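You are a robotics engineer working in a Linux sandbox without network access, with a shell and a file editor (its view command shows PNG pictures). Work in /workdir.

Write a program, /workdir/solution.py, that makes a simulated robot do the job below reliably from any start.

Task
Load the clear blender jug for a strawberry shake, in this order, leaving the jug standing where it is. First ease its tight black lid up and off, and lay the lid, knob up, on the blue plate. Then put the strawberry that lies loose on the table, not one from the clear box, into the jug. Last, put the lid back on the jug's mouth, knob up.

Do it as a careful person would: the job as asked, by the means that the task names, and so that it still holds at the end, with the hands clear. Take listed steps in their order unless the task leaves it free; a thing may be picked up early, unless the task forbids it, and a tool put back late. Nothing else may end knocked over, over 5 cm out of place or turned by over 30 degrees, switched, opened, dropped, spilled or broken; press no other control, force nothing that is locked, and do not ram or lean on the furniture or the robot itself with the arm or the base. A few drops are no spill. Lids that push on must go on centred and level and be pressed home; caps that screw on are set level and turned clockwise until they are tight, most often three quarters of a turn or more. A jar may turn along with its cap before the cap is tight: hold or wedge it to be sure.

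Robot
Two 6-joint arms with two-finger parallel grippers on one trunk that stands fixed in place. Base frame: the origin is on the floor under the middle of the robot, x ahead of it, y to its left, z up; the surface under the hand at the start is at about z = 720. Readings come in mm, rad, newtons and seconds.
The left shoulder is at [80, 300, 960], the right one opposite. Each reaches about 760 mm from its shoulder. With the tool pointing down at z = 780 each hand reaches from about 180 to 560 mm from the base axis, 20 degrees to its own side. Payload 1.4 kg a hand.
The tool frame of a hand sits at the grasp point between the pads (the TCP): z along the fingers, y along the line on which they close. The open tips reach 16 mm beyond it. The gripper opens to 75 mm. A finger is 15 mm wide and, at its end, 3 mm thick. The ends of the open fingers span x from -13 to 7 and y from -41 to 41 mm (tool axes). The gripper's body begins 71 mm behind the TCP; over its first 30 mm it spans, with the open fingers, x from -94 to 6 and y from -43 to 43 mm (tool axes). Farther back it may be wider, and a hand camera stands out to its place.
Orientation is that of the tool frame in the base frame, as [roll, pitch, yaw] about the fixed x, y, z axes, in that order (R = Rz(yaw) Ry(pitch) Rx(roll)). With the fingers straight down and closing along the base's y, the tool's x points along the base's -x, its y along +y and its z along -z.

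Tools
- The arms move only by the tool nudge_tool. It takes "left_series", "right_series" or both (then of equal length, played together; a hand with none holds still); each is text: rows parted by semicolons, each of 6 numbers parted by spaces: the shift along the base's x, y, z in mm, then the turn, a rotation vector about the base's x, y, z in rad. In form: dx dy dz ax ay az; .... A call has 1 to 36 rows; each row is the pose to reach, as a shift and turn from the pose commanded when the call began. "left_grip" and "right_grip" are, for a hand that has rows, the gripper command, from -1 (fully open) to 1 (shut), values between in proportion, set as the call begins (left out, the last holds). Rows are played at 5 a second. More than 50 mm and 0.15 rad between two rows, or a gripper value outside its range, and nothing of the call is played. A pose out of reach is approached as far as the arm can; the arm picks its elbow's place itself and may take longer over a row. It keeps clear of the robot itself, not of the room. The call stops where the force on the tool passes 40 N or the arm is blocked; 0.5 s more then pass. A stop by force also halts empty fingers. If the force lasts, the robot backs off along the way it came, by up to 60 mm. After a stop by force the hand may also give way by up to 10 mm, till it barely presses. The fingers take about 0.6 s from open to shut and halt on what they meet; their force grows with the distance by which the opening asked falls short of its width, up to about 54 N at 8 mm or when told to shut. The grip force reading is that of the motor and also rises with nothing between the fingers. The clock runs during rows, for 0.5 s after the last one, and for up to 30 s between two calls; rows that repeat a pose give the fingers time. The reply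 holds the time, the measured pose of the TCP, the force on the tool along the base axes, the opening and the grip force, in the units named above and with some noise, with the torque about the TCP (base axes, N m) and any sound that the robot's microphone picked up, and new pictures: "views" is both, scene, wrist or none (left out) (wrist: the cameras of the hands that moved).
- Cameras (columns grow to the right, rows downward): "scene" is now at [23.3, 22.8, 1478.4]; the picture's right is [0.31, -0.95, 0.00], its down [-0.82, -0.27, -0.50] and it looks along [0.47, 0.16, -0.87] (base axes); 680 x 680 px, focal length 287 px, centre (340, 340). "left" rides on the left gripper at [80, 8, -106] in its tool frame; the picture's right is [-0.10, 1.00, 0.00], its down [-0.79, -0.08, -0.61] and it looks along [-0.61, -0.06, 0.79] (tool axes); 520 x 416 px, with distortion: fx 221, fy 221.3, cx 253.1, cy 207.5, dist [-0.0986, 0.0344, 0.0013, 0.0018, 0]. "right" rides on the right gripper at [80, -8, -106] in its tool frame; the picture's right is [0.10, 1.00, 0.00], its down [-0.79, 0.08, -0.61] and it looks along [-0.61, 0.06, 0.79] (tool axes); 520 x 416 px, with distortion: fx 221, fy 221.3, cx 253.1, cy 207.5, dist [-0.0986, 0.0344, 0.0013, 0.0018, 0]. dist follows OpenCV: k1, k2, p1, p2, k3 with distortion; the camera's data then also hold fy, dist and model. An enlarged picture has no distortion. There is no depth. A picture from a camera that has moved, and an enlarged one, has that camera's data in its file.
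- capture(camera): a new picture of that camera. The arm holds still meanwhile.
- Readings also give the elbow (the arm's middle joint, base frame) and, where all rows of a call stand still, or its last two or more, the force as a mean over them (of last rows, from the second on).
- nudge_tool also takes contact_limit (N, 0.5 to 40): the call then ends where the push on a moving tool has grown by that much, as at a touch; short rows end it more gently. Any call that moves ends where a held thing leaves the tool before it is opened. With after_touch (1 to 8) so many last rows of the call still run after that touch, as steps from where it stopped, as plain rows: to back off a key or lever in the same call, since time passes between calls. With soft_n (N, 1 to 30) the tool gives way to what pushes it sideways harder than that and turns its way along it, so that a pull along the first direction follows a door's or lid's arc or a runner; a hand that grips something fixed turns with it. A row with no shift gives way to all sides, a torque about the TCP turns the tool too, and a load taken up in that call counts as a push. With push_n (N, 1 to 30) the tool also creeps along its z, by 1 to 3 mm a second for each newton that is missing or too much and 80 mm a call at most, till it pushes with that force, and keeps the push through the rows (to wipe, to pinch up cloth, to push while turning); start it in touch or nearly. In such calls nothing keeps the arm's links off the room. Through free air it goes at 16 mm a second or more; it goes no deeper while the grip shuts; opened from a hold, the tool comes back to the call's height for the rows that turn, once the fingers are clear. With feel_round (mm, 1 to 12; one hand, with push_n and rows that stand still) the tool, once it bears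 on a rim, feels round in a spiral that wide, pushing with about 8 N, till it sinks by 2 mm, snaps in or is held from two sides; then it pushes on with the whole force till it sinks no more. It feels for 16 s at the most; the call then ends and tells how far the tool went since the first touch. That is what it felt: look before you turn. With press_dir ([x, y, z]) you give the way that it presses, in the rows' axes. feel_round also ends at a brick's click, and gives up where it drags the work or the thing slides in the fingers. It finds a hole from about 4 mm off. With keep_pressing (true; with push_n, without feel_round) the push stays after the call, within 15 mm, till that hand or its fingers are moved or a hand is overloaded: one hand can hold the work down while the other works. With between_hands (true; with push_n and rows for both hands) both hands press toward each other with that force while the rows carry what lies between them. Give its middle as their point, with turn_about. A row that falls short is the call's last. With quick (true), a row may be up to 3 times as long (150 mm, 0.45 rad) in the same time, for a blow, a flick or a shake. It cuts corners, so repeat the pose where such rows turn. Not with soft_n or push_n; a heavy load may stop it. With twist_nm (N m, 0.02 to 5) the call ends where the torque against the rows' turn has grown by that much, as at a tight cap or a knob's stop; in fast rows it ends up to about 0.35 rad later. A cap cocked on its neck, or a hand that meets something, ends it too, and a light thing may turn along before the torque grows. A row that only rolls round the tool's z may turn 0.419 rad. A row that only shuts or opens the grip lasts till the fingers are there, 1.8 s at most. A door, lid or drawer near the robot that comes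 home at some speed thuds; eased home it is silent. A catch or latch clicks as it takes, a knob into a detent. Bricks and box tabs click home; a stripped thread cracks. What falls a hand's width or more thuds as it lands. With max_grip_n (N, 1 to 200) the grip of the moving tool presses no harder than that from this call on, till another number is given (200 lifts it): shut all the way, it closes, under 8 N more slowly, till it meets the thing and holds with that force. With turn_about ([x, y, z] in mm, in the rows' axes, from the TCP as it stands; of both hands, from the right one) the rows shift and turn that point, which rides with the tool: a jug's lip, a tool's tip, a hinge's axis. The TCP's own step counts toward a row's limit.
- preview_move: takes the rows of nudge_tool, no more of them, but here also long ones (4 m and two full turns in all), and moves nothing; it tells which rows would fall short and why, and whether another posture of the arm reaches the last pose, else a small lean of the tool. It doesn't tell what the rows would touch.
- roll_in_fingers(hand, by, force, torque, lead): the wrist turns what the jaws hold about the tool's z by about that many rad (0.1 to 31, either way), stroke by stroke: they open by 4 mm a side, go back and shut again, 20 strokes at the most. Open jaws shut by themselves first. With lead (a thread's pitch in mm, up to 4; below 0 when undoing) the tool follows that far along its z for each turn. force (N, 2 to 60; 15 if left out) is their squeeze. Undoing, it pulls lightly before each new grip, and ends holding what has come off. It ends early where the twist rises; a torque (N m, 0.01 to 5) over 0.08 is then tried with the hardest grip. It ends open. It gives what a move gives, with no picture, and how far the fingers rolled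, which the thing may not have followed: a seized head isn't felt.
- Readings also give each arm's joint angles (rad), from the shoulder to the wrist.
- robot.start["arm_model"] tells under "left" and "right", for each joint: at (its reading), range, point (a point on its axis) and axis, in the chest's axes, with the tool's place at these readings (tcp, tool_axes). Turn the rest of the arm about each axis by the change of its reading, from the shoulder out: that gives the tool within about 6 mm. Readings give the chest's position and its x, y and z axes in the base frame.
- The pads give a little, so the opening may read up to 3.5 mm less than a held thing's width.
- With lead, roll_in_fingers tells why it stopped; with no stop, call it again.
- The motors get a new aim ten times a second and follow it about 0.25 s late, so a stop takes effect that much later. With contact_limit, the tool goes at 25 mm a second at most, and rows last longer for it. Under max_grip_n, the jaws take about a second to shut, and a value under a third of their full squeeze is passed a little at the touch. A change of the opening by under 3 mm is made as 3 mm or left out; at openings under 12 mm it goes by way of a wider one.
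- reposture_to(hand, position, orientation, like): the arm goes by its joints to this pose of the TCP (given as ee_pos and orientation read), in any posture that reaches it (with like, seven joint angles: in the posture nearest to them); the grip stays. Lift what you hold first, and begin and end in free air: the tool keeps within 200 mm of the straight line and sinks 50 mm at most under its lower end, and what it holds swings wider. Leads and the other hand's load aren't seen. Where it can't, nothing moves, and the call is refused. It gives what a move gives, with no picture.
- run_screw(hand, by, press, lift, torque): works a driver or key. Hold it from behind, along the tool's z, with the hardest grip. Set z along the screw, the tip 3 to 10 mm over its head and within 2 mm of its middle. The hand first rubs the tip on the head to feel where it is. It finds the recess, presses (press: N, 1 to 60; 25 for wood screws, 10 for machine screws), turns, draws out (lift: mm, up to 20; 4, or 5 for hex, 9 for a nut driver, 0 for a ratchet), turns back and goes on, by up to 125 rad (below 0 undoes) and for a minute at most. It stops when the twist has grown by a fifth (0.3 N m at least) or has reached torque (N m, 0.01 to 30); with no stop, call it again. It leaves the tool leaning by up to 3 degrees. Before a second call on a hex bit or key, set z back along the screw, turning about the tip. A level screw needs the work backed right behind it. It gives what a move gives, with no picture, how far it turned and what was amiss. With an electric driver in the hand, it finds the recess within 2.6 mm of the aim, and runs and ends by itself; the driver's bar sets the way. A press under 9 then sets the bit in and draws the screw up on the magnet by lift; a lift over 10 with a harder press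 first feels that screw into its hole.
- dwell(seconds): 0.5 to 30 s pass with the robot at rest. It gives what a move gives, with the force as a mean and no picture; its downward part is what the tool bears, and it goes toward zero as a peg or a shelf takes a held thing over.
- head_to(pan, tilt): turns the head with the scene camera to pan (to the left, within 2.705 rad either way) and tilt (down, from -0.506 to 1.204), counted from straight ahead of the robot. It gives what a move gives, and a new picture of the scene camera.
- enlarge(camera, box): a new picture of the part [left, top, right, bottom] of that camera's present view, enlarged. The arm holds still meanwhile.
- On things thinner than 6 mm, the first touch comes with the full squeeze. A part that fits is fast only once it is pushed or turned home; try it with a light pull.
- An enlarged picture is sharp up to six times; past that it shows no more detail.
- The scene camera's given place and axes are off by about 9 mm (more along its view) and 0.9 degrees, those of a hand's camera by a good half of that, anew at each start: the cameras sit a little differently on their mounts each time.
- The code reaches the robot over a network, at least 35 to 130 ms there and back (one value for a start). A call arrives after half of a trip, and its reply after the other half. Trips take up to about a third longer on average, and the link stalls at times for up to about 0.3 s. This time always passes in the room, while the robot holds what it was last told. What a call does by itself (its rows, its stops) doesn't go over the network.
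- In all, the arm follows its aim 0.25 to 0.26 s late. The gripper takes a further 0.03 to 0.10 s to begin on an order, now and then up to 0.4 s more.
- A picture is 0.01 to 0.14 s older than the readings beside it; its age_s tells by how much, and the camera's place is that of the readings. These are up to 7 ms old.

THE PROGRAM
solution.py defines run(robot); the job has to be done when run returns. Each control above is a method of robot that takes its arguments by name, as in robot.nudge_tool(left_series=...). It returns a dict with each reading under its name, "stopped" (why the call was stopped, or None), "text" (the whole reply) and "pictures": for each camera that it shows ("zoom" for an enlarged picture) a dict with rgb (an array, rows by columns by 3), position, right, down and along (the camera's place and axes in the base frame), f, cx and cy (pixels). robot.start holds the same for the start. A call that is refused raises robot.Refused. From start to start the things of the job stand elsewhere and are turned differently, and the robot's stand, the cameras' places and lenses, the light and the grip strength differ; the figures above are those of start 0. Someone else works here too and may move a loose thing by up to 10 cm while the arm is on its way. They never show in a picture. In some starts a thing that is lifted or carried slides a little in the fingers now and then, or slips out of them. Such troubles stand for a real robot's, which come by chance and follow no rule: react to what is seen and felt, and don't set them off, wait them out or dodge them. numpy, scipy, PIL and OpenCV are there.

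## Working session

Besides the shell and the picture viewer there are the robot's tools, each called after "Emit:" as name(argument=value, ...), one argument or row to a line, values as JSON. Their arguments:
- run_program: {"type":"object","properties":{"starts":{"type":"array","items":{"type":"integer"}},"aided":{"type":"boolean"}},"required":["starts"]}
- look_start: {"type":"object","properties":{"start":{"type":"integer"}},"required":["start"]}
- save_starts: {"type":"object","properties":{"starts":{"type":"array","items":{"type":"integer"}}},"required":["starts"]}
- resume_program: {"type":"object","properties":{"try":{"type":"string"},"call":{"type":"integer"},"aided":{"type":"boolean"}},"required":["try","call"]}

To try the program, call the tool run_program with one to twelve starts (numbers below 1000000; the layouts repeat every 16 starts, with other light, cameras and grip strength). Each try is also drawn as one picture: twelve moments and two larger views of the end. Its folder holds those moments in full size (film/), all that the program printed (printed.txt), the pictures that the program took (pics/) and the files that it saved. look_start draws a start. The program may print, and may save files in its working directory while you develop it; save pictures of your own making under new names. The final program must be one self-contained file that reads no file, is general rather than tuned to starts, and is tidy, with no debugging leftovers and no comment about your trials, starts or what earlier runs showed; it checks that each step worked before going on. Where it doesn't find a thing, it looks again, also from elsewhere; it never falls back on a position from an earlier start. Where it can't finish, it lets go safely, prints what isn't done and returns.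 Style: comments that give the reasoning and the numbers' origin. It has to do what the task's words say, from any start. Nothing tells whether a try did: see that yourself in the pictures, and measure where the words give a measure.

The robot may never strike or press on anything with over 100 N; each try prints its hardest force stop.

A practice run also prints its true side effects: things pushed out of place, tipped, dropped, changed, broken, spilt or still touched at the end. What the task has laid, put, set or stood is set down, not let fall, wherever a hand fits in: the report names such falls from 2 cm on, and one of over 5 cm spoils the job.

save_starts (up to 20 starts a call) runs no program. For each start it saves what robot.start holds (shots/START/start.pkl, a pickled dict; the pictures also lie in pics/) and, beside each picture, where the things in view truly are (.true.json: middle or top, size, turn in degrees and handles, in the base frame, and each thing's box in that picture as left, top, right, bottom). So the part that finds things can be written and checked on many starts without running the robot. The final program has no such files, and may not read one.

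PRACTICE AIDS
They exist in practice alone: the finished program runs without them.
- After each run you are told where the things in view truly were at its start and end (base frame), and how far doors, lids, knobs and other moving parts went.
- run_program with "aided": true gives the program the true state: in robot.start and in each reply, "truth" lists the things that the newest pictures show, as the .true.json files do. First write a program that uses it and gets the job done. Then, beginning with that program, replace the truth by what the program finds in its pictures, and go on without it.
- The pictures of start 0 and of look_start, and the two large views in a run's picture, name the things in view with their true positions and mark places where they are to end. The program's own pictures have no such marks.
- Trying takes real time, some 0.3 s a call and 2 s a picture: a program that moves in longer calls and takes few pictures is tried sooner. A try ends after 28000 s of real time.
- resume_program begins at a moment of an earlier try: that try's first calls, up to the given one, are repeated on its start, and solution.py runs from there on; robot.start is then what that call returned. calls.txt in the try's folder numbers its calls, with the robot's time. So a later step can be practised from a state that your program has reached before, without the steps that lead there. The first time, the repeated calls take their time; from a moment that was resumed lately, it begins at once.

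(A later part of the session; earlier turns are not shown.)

```bash
cd /workdir && sed -n 1,420p dev/main.py
```

```text
# ---------------------------------------------------------------------------------------
# Moving

class Setback(Exception):
    """A step didn't work this time; it is begun again from a fresh look."""


# Corners of the fully open finger on the +y side that the hand camera sees in outline, and
# the middle of the fingertips' lower corners (tool frame).
FINGER = np.array([[-35.3, 37.5, -29.9], [-3.2, 37.5, 14.6], [8.8, 38.8, 17.0],
                   [7.4, 45.1, -11.2], [8.2, 60.7, -51.2]])
TIP = np.array([8.0, 0.0, 16.5])
OPEN = 75.0
# Stiffness of the joints in N m/rad, from the way the hand sags under a load.
STIFFNESS = np.array([80, 80, 80, 10, 10, 10])
ELBOW_MAX = 2.72   # folded further, the arm refuses poses although the joint has range left
HIGH = MOUTH + 65  # with the TCP this high, the hand and a held strawberry pass over the jug


def hand_rotation(heading, tilt):
    """Fingers down, then raised by tilt toward heading; the camera is on the lower side."""
    return turn(heading * UP) @ turn([0, -tilt, 0]) @ np.diag([-1.0, 1.0, -1.0])


def hand_points(opening):
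    """Points that fill the fingers, gripper, wrist, camera and its stalk (tool frame)."""
    half = opening / 2
    finger = np.vstack([block((-10, half, 0), (9, half + 5, 17)), block((-25, half, -15), (9, half + 10, -6)),
                        block((-40, half, -35), (9, half + 17, -25)), block((-55, half, -71), (9, half + 24, -45))])
    return np.vstack([finger, finger * [1, -1, 1], block((-94, -45, -170), (6, 45, -71)),
                      block((-120, -45, -250), (0, 45, -170)), block((6, -15, -120), (60, 15, -96)),
                      block((60, -28, -126), (100, 28, -86))])


class Arm:
    """One arm with its hand camera.

    The joints are soft and stick, so every move is reckoned from the measured pose and not
    from the commanded one: whatever sag there is then stays compensated.
    """

    def __init__(self, robot, side):
        self.robot, self.side = robot, side
        self.sign = 1 if side == "left" else -1
        model = robot.start["arm_model"][side]
        chest, axes = np.array(robot.start["chest position"]), np.array(robot.start["chest axes"])
        self.used = [i for i, (low, high) in enumerate(model["range"]) if high > low]
        self.home = np.array(model["at"])[self.used]
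        self.limits = np.array(model["range"])[self.used] + [0.08, -0.08]
        self.limits[2, 1] = min(self.limits[2, 1], ELBOW_MAX)
        self.pivots = np.array(model["point"])[self.used] @ axes + chest
        self.hinges = unit(np.array(model["axis"])[self.used] @ axes)
        self.home_pos = np.array(model["tcp"]) @ axes + chest
        self.home_rot = Rotation.from_matrix((np.array(model["tool_axes"]) @ axes).T).as_matrix()
        self.bend = np.eye(3)             # from the tool's read orientation to its true one
        self.camera_shift = np.zeros(3)   # from the camera's given place to its true one
        self.offset = np.zeros(3)         # from the head camera's coordinates to this arm's, at the jug
        self.way_out = None               # pose above the work by which the hand has come
        self.held_width = None            # the opening on what it holds; None when empty
        self.taken_at = None              # way_out and pose of the last grasp
        self.read(robot.start)

    def read(self, reply):
        self.pos = np.array(reply[self.side + "_ee_pos"], float)
        self.read_rot = Rotation.from_euler("xyz", reply[self.side + "_orientation"]).as_matrix()
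        self.width = reply[self.side + "_gripper_width"]
        self.joints = np.array(reply[self.side + "_joint angles"])[self.used]

    @property
    def rot(self):
        return self.read_rot @ self.bend

    def forward(self, joints):
        """The tool's position, orientation and Jacobian at these joint angles."""
        rot, shift, pivots, hinges = np.eye(3), np.zeros(3), [], []
        for hinge, pivot, angle in zip(self.hinges, self.pivots, joints - self.home):
            pivots.append(rot @ pivot + shift)
            hinges.append(rot @ hinge)
            step = turn(hinge * angle)
            shift, rot = rot @ (pivot - step @ pivot) + shift, rot @ step
        pos = rot @ self.home_pos + shift
        return pos, rot @ self.home_rot, np.c_[np.cross(hinges, pos - np.array(pivots)), hinges].T

    def reaches(self, pos, rot):
        """Damped least squares within the joints' ranges; a radian counts as 200 mm."""
        joints, scale = self.home.copy(), np.array([1, 1, 1, 200, 200, 200.0])
        for _ in range(40):
            at, facing, slopes = self.forward(joints)
            miss = np.r_[pos - at, turn_of(rot @ self.bend.T @ facing.T)] * scale
            if np.linalg.norm(miss) < 0.5:
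                return True
            slopes = slopes * scale[:, None]
            step = np.linalg.solve(slopes.T @ slopes + 25 * np.eye(6), slopes.T @ miss)
            joints = np.clip(joints + step * min(1, 0.3 / np.abs(step).max()), *self.limits.T)
        return False

    def heading_to(self, point):
        return np.arctan2(point[1] - self.pivots[0][1], point[0] - self.pivots[0][0])

    def shift(self, by=(0, 0, 0), twist=(0, 0, 0), step=30.0, hold=0, opening=None, **options):
        """One straight move in rows of step mm and 0.11 rad, with hold more rows to settle."""
        total = np.r_[by, twist].astype(float)
        count = min(36 - hold, int(np.ceil(max(np.linalg.norm(by) / step, np.linalg.norm(twist) / 0.11, 1))))
        rows = [total * min(1, (i + 1) / count) for i in range(count + hold)]
        options[self.side + "_series"] = "; ".join(" ".join("%.4f" % v for v in row) for row in rows)
        if opening is not None:
            options[self.side + "_grip"] = float(np.clip(1 - 2 * opening / OPEN, -1, 1))
        reply = self.robot.nudge_tool(**options)
        self.read(reply)
        LOG(self.side, 't', reply['t'], 'pos', self.pos, 'by', total[:3], 'f', np.array(reply[self.side + '_wrist_force']), 'w', self.width, reply['stopped'] or '')
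        # The pads give by up to 3.5 mm; fingers that have shut twice as far have lost their hold.
        if self.held_width and (self.width < self.held_width - 7 or "left the tool" in str(reply["stopped"])):
            self.held_width = None
            raise Setback("it slipped out of the %s hand" % self.side)
        if reply["stopped"]:
            raise Setback("the %s arm was stopped: %s" % (self.side, reply["stopped"]))

    def trim(self, pos, rot, **options):
        self.shift(pos - self.pos, turn_of(rot @ self.rot.T), **options)

    def go(self, pos, rot, **options):
        """Goes to a pose in free air, to within the 12 mm that the joints' friction allows."""
        for _ in range(3):
            self.trim(pos, rot, **options)
            if np.linalg.norm(self.pos - pos) < 12:
                return
        raise Setback("the %s hand doesn't get to its place" % self.side)

    def enter(self, pos, rot, **options):
        """Goes to a pose above the work and keeps it as the way out."""
        self.leave()
        self.go(pos, rot, **options)
        self.way_out = pos, rot

    def leave(self):
        if self.way_out:
            self.go(*self.way_out, step=20)
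            self.way_out = None

    def park(self, wide=False):
        """Out of the head camera's view of the table, and higher than anything on it."""
        self.leave()
        if self.pos[2] < HIGH - 15:
            self.trim(np.r_[self.pos[:2], HIGH + 25], self.rot)
        x, y, heading = (150, 500, 1.0) if wide else (260, 400, 0.35)
        self.go(np.array([x, y * self.sign, HIGH + 25]), hand_rotation(heading * self.sign, 0.4),
                step=40, opening=OPEN)

    def press(self, point, force):
        """Adds so many newtons straight down on a held point.

        Each joint is wound up by what that force asks of it. Just aiming lower would bend
        the soft wrist and shove the light jug forward.
        """
        slopes = self.forward(self.joints)[2]
        load = -force * np.r_[UP, np.cross(point - self.pos, UP)]
        move = slopes @ (slopes.T @ load / 1000 / STIFFNESS)
        self.shift(move[:3], move[3:], step=6)

    def grasp(self, force, widths):
        """Shuts the fingers and checks by the opening that they hold the thing as meant."""
        self.shift(opening=0, hold=3, max_grip_n=force)
        if not widths[0] < self.width < widths[1]:
            raise Setback("the %s fingers shut to %.0f mm" % (self.side, self.width))
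        self.held_width, self.taken_at = self.width, (self.way_out, (self.pos, self.rot))

    def let_go(self, opening=OPEN):
        self.held_width = None
        self.shift(opening=opening, hold=3)

    def view_of(self, picture):
        view = View(picture, self.read_rot @ self.camera_shift)
        correction = self.rot @ self.read_rot.T
        view.eye = self.pos + correction @ (view.eye - self.pos)
        view.axes = view.axes @ correction.T
        return view

    def look(self):
        return self.view_of(self.robot.capture(camera=self.side)["pictures"][self.side])

    def find_camera(self, view):
        """Learns how the camera sits on its mount from where it sees the fully open fingers."""
        share = np.linspace(0, 1, 14)[:, None]
        edges = [(0, 1, share), (2, 3, np.linspace(0.15, 0.9, 6)[:, None]), (3, 4, share[1:])]
        points = np.vstack([FINGER[a] + (FINGER[b] - FINGER[a]) * t for a, b, t in edges])
        along = np.vstack([np.tile(unit(FINGER[b] - FINGER[a]), (len(t), 1)) for a, b, t in edges])
        points, along = np.vstack([points, points * [1, -1, 1]]), np.vstack([along, along * [-1, 1, -1]])

        def place(values):
            return self.pos + (points + values) @ self.rot.T

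        def outline(values):
            return place, unit(view.pixel(place(values + along)) - view.pixel(place(values)))[:, ::-1] * [1, -1]

        values, match = fit_edges(view, view.lightness(), outline, np.zeros(3), (6, 6, 6), (18, 12, 8, 4, 3))
        LOG('camera', self.side, values, match)
        if match > 0.7:
            self.camera_shift = self.camera_shift - values
        return match > 0.7


# ---------------------------------------------------------------------------------------
# The job

ATTEMPTS = 7          # for each step
CLEAR_VIEW = 0.6      # share of its outline that must match for a thing in plain view
PART_VIEW = 0.35      # and for one that the hand half hides
NEARBY = grid(9, 9, 3, (-8, -4, 0, 4, 8))   # where a lid is sought that has just been seen
BERRY_GRIP = 5.0      # N: soft food dents from 7 N on, and this holds ten times its weight
BERRY_OPENING = 70.0
PINCH = np.array([-3.0, 0.0, 2.0])   # middle of the pads' area near the tips (tool frame)


class Job:
    """Places kept here are in the head camera's coordinates; an arm adds its offset."""

    def __init__(self, robot):
        self.robot = robot
        self.left, self.right = self.arms = Arm(robot, "left"), Arm(robot, "right")
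        self.head_shift = np.zeros(3)
        self.scene = View(robot.start["pictures"]["scene"])
        self.seat = None     # the lid's pose when it is on the jug
        self.foot = None
        self.handle = np.empty((0, 3))
        self.plate = None
        self.tilt = None     # of the left hand on the lid
        self.lid_in_hand = None

    # --- finding things

    def close_up(self, point, radius):
        """The head camera's view of so many mm around a point, enlarged six times at most."""
        scene = self.scene
        half = max(scene.size[0] / 12, radius * scene.f[0] / ((point - scene.eye) @ scene.axes[2]))
        middle = np.clip(scene.pixel(point), half, scene.size - half)
        box = np.round(np.r_[middle - half, middle + half]).tolist()
        return View(self.robot.enlarge(camera="scene", box=box)["pictures"]["zoom"], self.head_shift)

    def jug_view(self):
        return self.close_up(self.seat[:3] - 80 * UP, 170)

    def overviews(self, by_hand=True):
        """Views of the table, each with a way to look closer, for as long as more are wanted:
        from the head, again with the free arms further aside, then from each free hand."""
        free = [arm for arm in self.arms if not arm.held_width]
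        for wide in (False, True):
            for arm in free if wide else ():
                arm.park(wide=True)
            self.scene = View(self.robot.capture(camera="scene")["pictures"]["scene"], self.head_shift)
            yield self.scene, self.close_up
        for arm in free if by_hand else ():
            arm.go(np.array([300, 240 * arm.sign, HIGH + 40]), hand_rotation(-0.3 * arm.sign, 0.4), hold=1)
            view = arm.look()
            arm.park()
            yield view, lambda point, radius, view=view: view

    def find_lid(self, heights, by_hand=True):
        """Seeks the lid at each of these heights; its size in a close view tells the true one."""
        for view, closer in self.overviews(by_hand):
            for height in heights:
                rough, _ = fit_lid(view, np.r_[WORK_MIDDLE + height * UP, 0, 0], grid(*WORK_HALF, 5), FLAT)
                along_sight = np.arange(-40, 41, 4)[:, None] * unit(rough[:3] - view.eye)
                lid, match = fit_lid(closer(rough[:3], 150), rough, along_sight)
                LOG('find lid', rough[:3], lid, match)
                if match > CLEAR_VIEW:
                    return lid
        raise Setback("the lid isn't to be seen")

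    def find_plate(self):
        for view, closer in self.overviews():
            rough, _ = fit_plate(view, WORK_MIDDLE + TABLE * UP, grid(*WORK_HALF, 8))
            plate, match = fit_plate(closer(rough, 150), rough, grid(16, 16, 8))
            LOG('find plate', rough, plate, match)
            if match > PART_VIEW:
                return plate
        raise Setback("the plate isn't to be seen")

    def find_berry(self):
        """The loose strawberry's pose, or None if it lies in the jug."""
        for view, closer in self.overviews():
            if self.berry_in_jug():
                return None
            places = lone_berries(view, TABLE + BERRY_RADIUS)
            for place in sorted(places, key=lambda place: apart(place, self.right.pivots[0])):
                close = closer(place, 60)
                for spot in lone_berries(close, place[2]):
                    if apart(spot, place) < 20:
                        berry, match = fit_berry(close, spot, np.radians(np.arange(0, 360, 30)), 5)
                        LOG('find berry', spot, berry, match)
                        if match > PART_VIEW:
                            return berry
        raise Setback("the loose strawberry isn't to be seen")

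    def berry_in_jug(self):
        """Seen from the head, one on the table behind the jug seems 49 mm or more off its axis."""
        spots = [(place, size) for place, size in red_spots(self.jug_view(), TABLE + BERRY_IN_JUG)
                 if apart(place, self.seat) < 65]
        places, sizes = [place for place, _ in spots], [size for _, size in spots]
        LOG('in jug', sum(sizes), np.average(places, 0, sizes) - self.seat[:3] if spots else '')
        return sum(sizes) > 0.2 and apart(np.average(places, 0, sizes), self.seat) < 40

    def follow_jug(self, view, across, least=0.0):
        """Takes in a shift of the jug that its foot shows, if it is least mm or more."""
        foot, match = fit_foot(view, self.foot, 0)
        if match < 0.7 * self.foot_match:
            foot, match = fit_foot(view, self.foot, across)
        LOG('foot', foot - self.foot, match, self.foot_match)
        if match >= 0.7 * self.foot_match and apart(foot, self.foot) >= least:
            self.seat[:3] += foot - self.foot
            self.foot = foot

    def survey(self):
        for arm in self.arms:
            found = arm.find_camera(arm.view_of(self.robot.start["pictures"][arm.side]))
            arm.park()
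            if not found:
                arm.find_camera(arm.look())
        # The head camera's height is corrected so that the seated lid is at its known height.
        self.seat = self.find_lid([MOUTH], by_hand=False)
        self.head_shift = self.head_shift + (MOUTH - self.seat[2]) * UP
        self.seat[2] = MOUTH
        self.plate = self.find_plate()
        self.foot, self.foot_match = fit_foot(self.jug_view(), self.seat[:3] - JUG_HEIGHT * UP, 6)
        LOG('seat', self.seat, 'foot', self.foot, self.foot_match)
        self.gauge(self.right, self.least_tilt(self.right, 30))
        self.right.park()
        # Less than 45 degrees would put the lid out of reach at the height it has to be lifted to.
        self.tilt = self.least_tilt(self.left, 45)
        self.gauge(self.left, self.tilt)

    def least_tilt(self, arm, lowest):
        """The hand's smallest tilt, from lowest degrees on, with which it gets well over the jug."""
        for tilt in np.radians(np.arange(lowest, 70, 3)):
            if arm.reaches(self.seat[:3] + 105 * UP, hand_rotation(arm.heading_to(self.seat), tilt)):
                return tilt
        raise Setback("the jug is out of the %s arm's reach" % arm.side)

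    def look_at_lid(self, arm, lid, heading, tilt):
        """Hovers 70 mm over and 25 mm short of the lid, where the hand camera shows all of it."""
        rot = hand_rotation(heading, tilt)
        hover = lid[:3] + 70 * UP - 25 * level_direction(heading) - rot @ TIP
        arm.enter(np.r_[hover[:2], MOUTH + 90], rot, opening=OPEN, hold=1)
        if arm.pos[2] > hover[2] + 30:
            arm.go(hover, rot, hold=1)
        lid, match = fit_lid(arm.look(), lid, grid(40, 40, 4, range(-25, 26, 5)))
        LOG('hover', lid, match)
        if match < CLEAR_VIEW:
            raise Setback("the lid isn't under the %s hand" % arm.side)
        return lid

    def gauge(self, arm, tilt):
        """The seated lid is level and at a known place, so it shows the errors of an arm's readings."""
        lid = self.look_at_lid(arm, np.r_[self.seat[:3] + arm.offset, 0, 0], arm.heading_to(self.seat), tilt)
        upright = lid_rotation(lid).T
        arm.bend = arm.read_rot.T @ upright @ arm.rot
        arm.offset = arm.pos + upright @ (lid[:3] - arm.pos) - self.seat[:3]
        LOG('gauge', arm.side, arm.offset, np.degrees(turn_of(arm.bend)))

    def clearance(self, arm, points):
        """The least distance of these points (the arm's coordinates) from the jug and its handle."""
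        points = points - self.seat[:3] - arm.offset
        wall = np.hypot(np.hypot(points[:, 0], points[:, 1]) - WALL_RADIUS, np.maximum(points[:, 2], 0))
        handle = np.linalg.norm(points[:, None] - self.handle, axis=2) - HANDLE_RADIUS
        return min(wall.min() - 1.5, handle.min(initial=np.inf))

    def way_is_free(self, arm, poses, points, margin):
        """Whether the arm reaches these poses and keeps a margin from the jug between them."""
        for (start, start_rot), (end, end_rot) in zip(poses, poses[1:]):
            twist = turn_of(end_rot @ start_rot.T)
            for share in np.linspace(0, 1, 2 + int(np.linalg.norm(end - start) / 20)):
                placed = start + share * (end - start) + points @ (turn(share * twist) @ start_rot).T
                if self.clearance(arm, placed) < margin:
                    return False
        return all(arm.reaches(*pose) for pose in poses)

    # --- the lid (left hand)

    def lid_heading(self, place):
        """The hand comes from the shoulder's side, or slantwise where the arm can't fold enough."""
        arm = self.left
        for slant in np.radians([0, -15, 15, -30, 30, -45, 45, -60, 60]):
            heading = arm.heading_to(place) + slant
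            rot = hand_rotation(heading, self.tilt)
            grip = place[:3] + KNOB_FOOT * UP - rot @ TIP
            if self.way_is_free(arm, [(np.r_[grip[:2], MOUTH + 90], rot), (grip, rot)], hand_points(OPEN), 10):
                return heading
        raise Setback("the left hand has no free way to the lid's place")

    def take_lid(self, lid):
        arm = self.left
        heading = self.lid_heading(lid[:3] + arm.offset)
        lid = self.look_at_lid(arm, lid + np.r_[arm.offset, 0, 0], heading, self.tilt)
        for height in (40, 26) + (KNOB_FOOT,) * 5:
            rot = lid_rotation(lid) @ hand_rotation(heading, self.tilt)
            arm.trim(lid[:3] + lid_rotation(lid) @ (height * UP) - rot @ TIP, rot, step=8, hold=1)
            lid, match = fit_lid(arm.look(), lid, NEARBY)
            miss = lid_rotation(lid).T @ (arm.pos + arm.rot @ TIP - lid[:3]) - KNOB_FOOT * UP
            LOG('near', lid, match, 'miss', miss)
            if match < 0.5:
                raise Setback("the lid has moved under the hand")
            # Further off than this, the closing fingers would drag the lid or pinch only the knob's edge.
            if np.hypot(*miss[:2]) < 2.5 and miss[2] < 1.5:
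                break
        arm.way_out = np.r_[arm.pos[:2], MOUTH + 90], hand_rotation(heading, self.tilt)
        arm.grasp(200, (44, 55))   # the knob is 49 mm wide, and hard
        self.note_lid(lid)
        return self.see_held_lid(), heading

    def note_lid(self, lid):
        arm = self.left
        self.lid_in_hand = arm.rot.T @ (lid[:3] - arm.pos), arm.rot.T @ lid_rotation(lid) @ UP

    def held_lid(self):
        """The held lid's pose by the arm's readings."""
        middle, axis = (self.left.rot @ vector for vector in self.lid_in_hand)
        return np.r_[self.left.pos + middle, -np.arcsin(axis[1]), np.arcsin(axis[0])]

    def see_held_lid(self):
        """Measures anew how the lid sits in the fingers, since it may have slid."""
```

```bash
cd /workdir && sed -n 420,900p dev/main.py; cat dev/tail.py; cat dev/util.py; cat dev/mont.py
```

```text
        """Measures anew how the lid sits in the fingers, since it may have slid."""
        view, expected = self.left.look(), self.held_lid()
        lid, match = fit_lid(view, expected, NEARBY)
        for lean in grid(0.3, 0.3, 0.15)[:, :2] if match < CLEAR_VIEW else ():
            lid, match = max((lid, match), fit_lid(view, expected + np.r_[0, 0, 0, lean], NEARBY),
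                             key=lambda fit: fit[1])
        LOG('held', lid, match, 'slid', lid - expected)
        if match < PART_VIEW:
            raise Setback("the lid isn't seen in the fingers")
        self.note_lid(lid)
        return lid

    def lid_grip(self, place, heading):
        """The hand's pose that has the held lid level at a place."""
        middle, axis = self.lid_in_hand
        rot = hand_rotation(heading, self.tilt)
        rot = turn(np.cross(rot @ axis, UP)) @ rot
        return place - rot @ middle, rot

    def lift_lid(self, lid, heading):
        """Slowly up by more than the skirt's depth."""
        for _ in range(10):
            self.left.trim(*self.lid_grip(np.r_[lid[:2], self.held_lid()[2] + 10], heading), step=4)
            if self.held_lid()[2] > lid[2] + 18:
                return
        raise Setback("the lid doesn't come up")

    def ease_off(self, lid, heading):
        """Draws the lid out of the mouth; if the jug comes along, sets it down and rocks the lid."""
        arm = self.left
        arm.offset = lid[:3] - self.seat[:3] if self.is_seated(lid - np.r_[arm.offset, 0, 0], 3) else arm.offset
        for rock in (0.04, 0.07, 0.1):
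            self.lift_lid(lid, heading)
            # A foot that has risen by 18 mm seems some 12 mm further from the head camera.
            foot, match = fit_foot(self.jug_view(), self.foot, 0)
            LOG('ease', foot - self.foot, match, self.foot_match)
            if match > 0.5 * self.foot_match:
                return
            self.set_down(lid[:3], heading, leeway=4, force=1.5)
            for side in (1, -2, 2, -1):
                arm.shift(twist=side * rock * level_direction(heading), hold=1)
        self.set_down(lid[:3], heading, leeway=4, force=1.5)
        arm.let_go()
        raise Setback("the jug comes up with its lid")

    def set_down(self, place, heading, leeway, force):
        """Lowers the lid until it bears within leeway of the place's height, then presses it.

        The force reading is mostly the joints' friction, so a touch is told by the hand
        ceasing to sink. The press is taken back at the end, or the opened hand would jump.
        """
        arm = self.left
        stalls, pressed = 0, 0.0
        for _ in range(30):
            lid = self.held_lid()
            gap = lid[2] - place[2]
            if stalls and gap < leeway:
                arm.press(lid[:3], 1.5)
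                pressed += 1.5
            else:
                arm.trim(*self.lid_grip(np.r_[place[:2], lid[2] - np.clip(gap + 1, 3, 6)], heading), step=3)
            stalls = stalls + 1 if lid[2] - self.held_lid()[2] < 1.5 else 0
            LOG('lower', self.held_lid() - np.r_[place, 0, 0], pressed)
            if stalls and pressed >= force:
                arm.press(lid[:3], 1.5 - pressed)
                return
            if not stalls and pressed:
                pressed = 0.0
            if stalls > 3 and not pressed:
                break
        raise Setback("the lid comes to rest too high")

    def lay_lid(self):
        arm = self.left
        for _ in range(4):
            rest = self.plate + LID_ON_PLATE * UP + arm.offset
            heading = self.lid_heading(rest)
            high, low = np.r_[rest[:2], MOUTH + arm.offset[2] + 55], rest + 50 * UP
            if not all(self.clearance(arm, LID[0] + place) > 8 for place in np.linspace(high, rest, 12)):
                raise Setback("the plate is too close to the jug")
            arm.enter(*self.lid_grip(high, heading))
            arm.go(*self.lid_grip(low, heading), hold=1)
            lid = self.see_held_lid()
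            # The plate is sought again over 110 mm, as far as someone may have moved it.
            view = self.close_up(self.plate + 20 * UP, 220)
            plate, match = fit_plate(view, self.plate, grid(112, 112, 8))
            LOG('plate', plate, match)
            if match < 0.25:
                raise Setback("the plate isn't under the lid")
            moved, self.plate = apart(plate, self.plate), plate
            if moved < 20:
                break
        # The arm's errors here differ from those at the jug; the head sees lid and plate together.
        seen, match = fit_lid(view, lid - np.r_[arm.offset, 0, 0], grid(20, 20, 4, range(-15, 16, 5)))
        LOG('head lid', seen, match, 'offset', lid[:3] - seen[:3], 'was', arm.offset)
        rest = self.plate + LID_ON_PLATE * UP + (lid[:3] - seen[:3] if match > 0.45 else arm.offset)
        arm.trim(*self.lid_grip(rest + 18 * UP, heading), step=10)
        self.set_down(rest, heading, leeway=12, force=3)
        arm.let_go()

    def seat_lid(self):
        arm = self.left
        heading = arm.heading_to(self.seat)
        arm.enter(*self.lid_grip(self.seat[:3] + arm.offset + 55 * UP, heading))
        self.see_held_lid()
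        arm.trim(*self.lid_grip(self.seat[:3] + arm.offset + 32 * UP, heading), step=8, hold=1)
        self.see_held_lid()
        self.follow_jug(self.jug_view(), 14)
        self.set_down(self.seat[:3] + arm.offset, heading, leeway=4, force=9)
        arm.let_go()

    def is_seated(self, lid, slack=1):
        """Within the skirt's play, and far nearer to home than a lid with its skirt on the rim,
        which is 6 mm too high and leans by 0.09 rad."""
        miss = lid - self.seat
        return apart(lid, self.seat) < 6 and abs(miss[2]) < 3 * slack and np.hypot(*miss[3:]) < 0.035

    # --- the strawberry

    def plan_grasp(self, berry):
        """An arm and its poses on the strawberry, 80 mm over it and high above it.

        Best is an upright hand that shuts across the widest ring. It turns and leans away
        from that, 15 degrees at a time, as far as reach and the jug ask for it.
        """
        leans = [np.zeros(3)] + [size * level_direction(way) for size in np.radians([15, 30, 45])
                                 for way in np.radians(np.arange(0, 360, 30))]
        options = []
        for arm in self.arms:
            # Askew by 45 or 60 degrees, the pads would meet the cone's flank and squeeze it out.
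            for skew, cost in ((0, 0), (15, 1), (-15, 1), (30, 4), (-30, 4), (75, 7), (-75, 7), (90, 6)):
                for yaw in berry[3] + np.radians([skew, skew + 180]):
                    for lean in leans:
                        rot = turn(lean) @ hand_rotation(yaw, 0)
                        slope = abs(rot[2, 1])   # of the closing line: one finger nears the table
                        if slope < 0.27:
                            options.append((cost + (slope / 0.12) ** 2 + 8 * lean @ lean + 12 * (arm is self.left)
                                            - 0.5 * np.cos(yaw - arm.heading_to(berry)), arm, rot))
        points = hand_points(BERRY_OPENING)
        for _, arm, rot in sorted(options, key=lambda option: option[0]):
            grip = self.berry_grip(berry + np.r_[arm.offset, 0, 0], rot)
            if apart(grip, arm.pivots[0]) > 700 or not self.way_is_free(arm, [(grip, rot), (grip + 80 * UP, rot)], points, 18):
                continue
            outward = level_direction(arm.heading_to(grip) - np.pi / 2)
            for tilt in np.radians([0, 15, 30, 45]):
                high = np.r_[grip[:2], HIGH + arm.offset[2]], turn(tilt * outward) @ rot
                if self.way_is_free(arm, [(grip + 80 * UP, rot), high], points, 18):
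                    return arm, rot, high
        raise Setback("no hand has a free way to the strawberry")

    @staticmethod
    def berry_grip(berry, rot):
        """Where the TCP goes. Taken end to end, the middle is 11 mm tipward of the widest ring."""
        axis = level_direction(berry[3])
        middle = berry[:3] - 11 * abs(axis @ rot[:, 1]) * axis
        return middle - rot @ PINCH + max(0, abs(rot[2, 1]) * BERRY_OPENING / 2 - 3) * UP

    @staticmethod
    def see_berry(arm, berry, within):
        view = arm.look()
        for place in lone_berries(view, berry[2]):
            if apart(place, berry) < within + 7:
                seen, match = fit_berry(view, place, berry[3] + np.radians([0, -30, 30]), 10)
                LOG('see berry', seen, match)
                if match > 0.5 and abs(seen[3] - berry[3]) < 0.5:
                    return seen
        raise Setback("the strawberry has moved")

    def take_berry(self, berry):
        arm, rot, high = self.plan_grasp(berry)
        LOG('plan', arm.side, rot[:, 2], np.degrees(np.arcsin(level_direction(berry[3]) @ rot[:, 1])), high[1][:, 2])
        berry = berry + np.r_[arm.offset, 0, 0]
        arm.enter(*high, opening=BERRY_OPENING)
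        arm.go(self.berry_grip(berry, rot) + 80 * UP, rot, step=20, hold=1)
        berry = self.see_berry(arm, berry, 35)
        # At 45 mm the fingertips are still above the strawberry.
        for height in (45, 0, 0, 0):
            arm.trim(self.berry_grip(berry, rot) + height * UP, rot, step=10, hold=1)
            berry = self.see_berry(arm, berry, 12)
            miss = arm.pos - self.berry_grip(berry, rot)
            LOG('miss', miss)
            if np.hypot(*miss[:2]) < 4 and miss[2] < 4:
                break
        try:
            arm.grasp(BERRY_GRIP, (39, 58))   # under 39 mm the pads are on the taper
        except Setback:
            arm.let_go(BERRY_OPENING)
            raise
        finally:
            arm.go(arm.pos + 80 * UP, rot, step=10)
        return arm

    def plan_release(self, arm):
        """The gripper is wider than the mouth, so only the fingers go in: as deep as they fit."""
        mouth = self.seat[:3] + arm.offset
        points = hand_points(arm.held_width + 14)
        for depth in range(60, -11, -5):
            for tilt in np.radians(np.arange(0, 66, 5)):
                for slant in np.radians([0, -25, 25]):
                    heading = arm.heading_to(mouth) + slant
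                    rot = hand_rotation(heading, tilt)
                    for ahead in (0, 12, 24):
                        place = mouth + ahead * level_direction(heading)
                        poses = [(place - depth * UP, rot), (place + 55 * UP, rot)]
                        if self.clearance(arm, poses[0][0] + points @ rot.T) > 12 and self.way_is_free(arm, poses, points, 12):
                            LOG('release', depth, np.degrees(tilt), np.degrees(slant), ahead)
                            return poses
        raise Setback("the %s hand has no free way into the jug" % arm.side)

    def put_berry_in(self, arm):
        (low, rot), (high, _) = self.plan_release(arm)
        arm.enter(high, rot, step=20)
        arm.trim(high - 25 * UP, rot, step=10, hold=1)
        arm.trim(low + 10 * UP, rot, step=8)
        arm.trim(low, rot, step=5, hold=1)
        LOG('release miss', arm.pos - low)
        arm.let_go(arm.width + 14)

    # --- the steps

    def lid_to_plate(self):
        arm = self.left
        if arm.held_width:
            self.plate = self.find_plate()
        else:
            lid = self.seat.copy() if arm.way_out else self.find_lid([MOUTH, TABLE + 15])
            on_jug = lid[2] > MOUTH - 50
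            lid, heading = self.take_lid(lid)
            if on_jug:
                self.ease_off(lid, heading)
            else:
                self.lift_lid(lid, heading)
        self.lay_lid()
        arm.park()
        lid, self.plate = self.find_lid([TABLE + LID_ON_PLATE, MOUTH]), self.find_plate()
        # The lid's rim is 26 mm narrower than the plate's.
        if apart(lid, self.plate) > 22 or lid[2] > TABLE + 40 or np.hypot(*lid[3:]) > 0.12:
            raise Setback("the lid doesn't lie on the plate")

    def berry_to_jug(self):
        arm = next((arm for arm in self.arms if arm.held_width), None)
        if arm is None:
            view = self.jug_view()
            # With the lid off, the foot's own shadow can pass for a shift of 10 mm.
            self.follow_jug(view, 100, least=15)
            self.handle = fit_handle(view, self.seat[:3])
            LOG('handle', np.degrees(np.arctan2(self.handle[0, 1], self.handle[0, 0])))
            berry = self.find_berry()
            if berry is None:
                return
            arm = self.take_berry(berry)
        self.put_berry_in(arm)
        arm.park()
        if not self.berry_in_jug():
            raise Setback("the strawberry isn't in the jug")

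    def lid_to_jug(self):
        arm = self.left
        if not arm.held_width:
            lid = self.find_lid([TABLE + LID_ON_PLATE, MOUTH])
            self.follow_jug(self.jug_view(), 100, least=15)
            self.lift_lid(*self.take_lid(lid))
        self.seat_lid()
        arm.park()
        lid = self.find_lid([MOUTH, TABLE + 15])
        self.follow_jug(self.jug_view(), 14)
        LOG('end', lid - self.seat)
        if not self.is_seated(lid):
            raise Setback("the lid isn't home on the jug")

    def attempt(self, step):
        for _ in range(ATTEMPTS):
            try:
                step()
                return True
            except (Setback, self.robot.Refused) as setback:
                print("Setback:", setback)
                LOG('SETBACK', setback)
                self.back_off()
        return False

    def back_off(self, give_up=False):
        """Frees the hands. What they hold is kept, or on giving up put back where it was taken."""
        for arm in self.arms:
            for _ in range(2):   # a second time if the thing slips out on the way
                try:
                    if arm.held_width and give_up:
                        above, grip = arm.taken_at
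                        arm.enter(*above)
                        arm.trim(grip[0] + 20 * UP, grip[1], step=15)
                        arm.trim(grip[0] - 5 * UP, grip[1], step=5)
                        arm.let_go()
                    if arm.held_width:
                        arm.leave()
                    else:
                        arm.park()
                    break
                except (Setback, self.robot.Refused) as setback:
                    print("Setback:", setback)

    def run(self):
        steps = [(self.survey, "finding the jug and the plate"),
                 (self.lid_to_plate, "laying the lid on the plate"),
                 (self.berry_to_jug, "putting the strawberry into the jug"),
                 (self.lid_to_jug, "putting the lid back on")]
        for number, (step, _) in enumerate(steps):
            if not self.attempt(step):
                self.back_off(give_up=True)
                print("Not done:", "; ".join(name for _, name in steps[number:]))
                return
        print("Done: the strawberry is in the jug and the lid is back on.")


def run(robot):
    Job(robot).run()

# ---- development wrapper
import pickle as _pk
np.set_printoptions(precision=1, suppress=True, linewidth=200)
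_OUT=open('log.txt','w')
def LOG_OUTLINE(*a): pass
def LOG(*a):
    def f(x):
        if isinstance(x,tuple): return ' '.join(str(f(y)) for y in x)
        if isinstance(x,np.ndarray) and x.shape==(5,): return '%s %s'%(x[:3],np.degrees(x[3:]))
        return '%.2f'%x if isinstance(x,float) else x
    _OUT.write(' '.join(str(f(x)) for x in a)+'\n'); _OUT.flush()
class _Logged:
    def __init__(s,robot):
        s.r=robot; s.start=robot.start; s.Refused=robot.Refused; s.log=[('start',{},s.strip(robot.start))]; s.n=0
    def strip(s,r):
        d=dict(r)
        if 'pictures' in d: d['pictures']={k:{a:b for a,b in p.items() if a!='rgb'} for k,p in d['pictures'].items()}
        return d
    def __getattr__(s,n):
        def f(**k):
            r=getattr(s.r,n)(**k); s.log.append((n,k,s.strip(r))); s.n+=1
            if n in ('capture','enlarge'):
                LOG('  #%d'%s.n,n,k['camera'],'|',' | '.join('%s %s t%s y%s'%(t['name'].split()[-1],[int(c) for c in t['centre']],t.get('tilt'),int(t.get('yaw',0))) for t in r.get('truth') or [] if t['name'] in ('blender lid','blender jug','strawberry','side plate')))
            for l in r['text'].split('\n'):
                if l.startswith('heard') or 'out of reach' in l: LOG('     #%d'%s.n,l)
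            return r
        return f
_run=run
def run(robot):
    L=_Logged(robot)
    try: _run(L)
    finally:
        _pk.dump(L.log,open('log.pkl','wb'))
import json,cv2,numpy as np,pickle,glob
from mont import mont
np.set_printoptions(precision=2, suppress=True, linewidth=170)
def load(path):
    path=path.replace('.png','')
    d=json.load(open(path+'.json')); d['rgb']=cv2.imread(path+'.png')[:,:,::-1].copy(); return d
def start(s): return pickle.load(open(f'/workdir/shots/{s}/start.pkl','rb'))
def true(s,cam='scene'): return {t['name']:t for t in json.load(open(f'/workdir/shots/{s}/pics/000_{cam}.true.json'))['things']}
def draw(view,DBG,k=1,im=None):
    if im is None: im=cv2.resize(view.rgb[:,:,::-1],None,fx=k,fy=k,interpolation=cv2.INTER_CUBIC)
    for p,a in zip(DBG['px'],DBG['agree']):
        cv2.circle(im,tuple(np.round(((p+.5)*k-.5)*16).astype(int).tolist()),16,(0,255,0) if a else (0,0,255),-1,cv2.LINE_AA,4)
    return im
import sys,cv2,numpy as np
def mont(ims,cols,out):
    h=max(i.shape[0] for i in ims);w=max(i.shape[1] for i in ims)
    rows=(len(ims)+cols-1)//cols
    M=np.zeros((rows*h,cols*w,3),np.uint8)
    for k,i in enumerate(ims):
        M[k//cols*h:k//cols*h+i.shape[0],k%cols*w:k%cols*w+i.shape[1]]=i
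    cv2.imwrite(out,M)
if __name__=='__main__':
    mont([cv2.imread(f) for f in sys.argv[3:]],int(sys.argv[2]),sys.argv[1])
```

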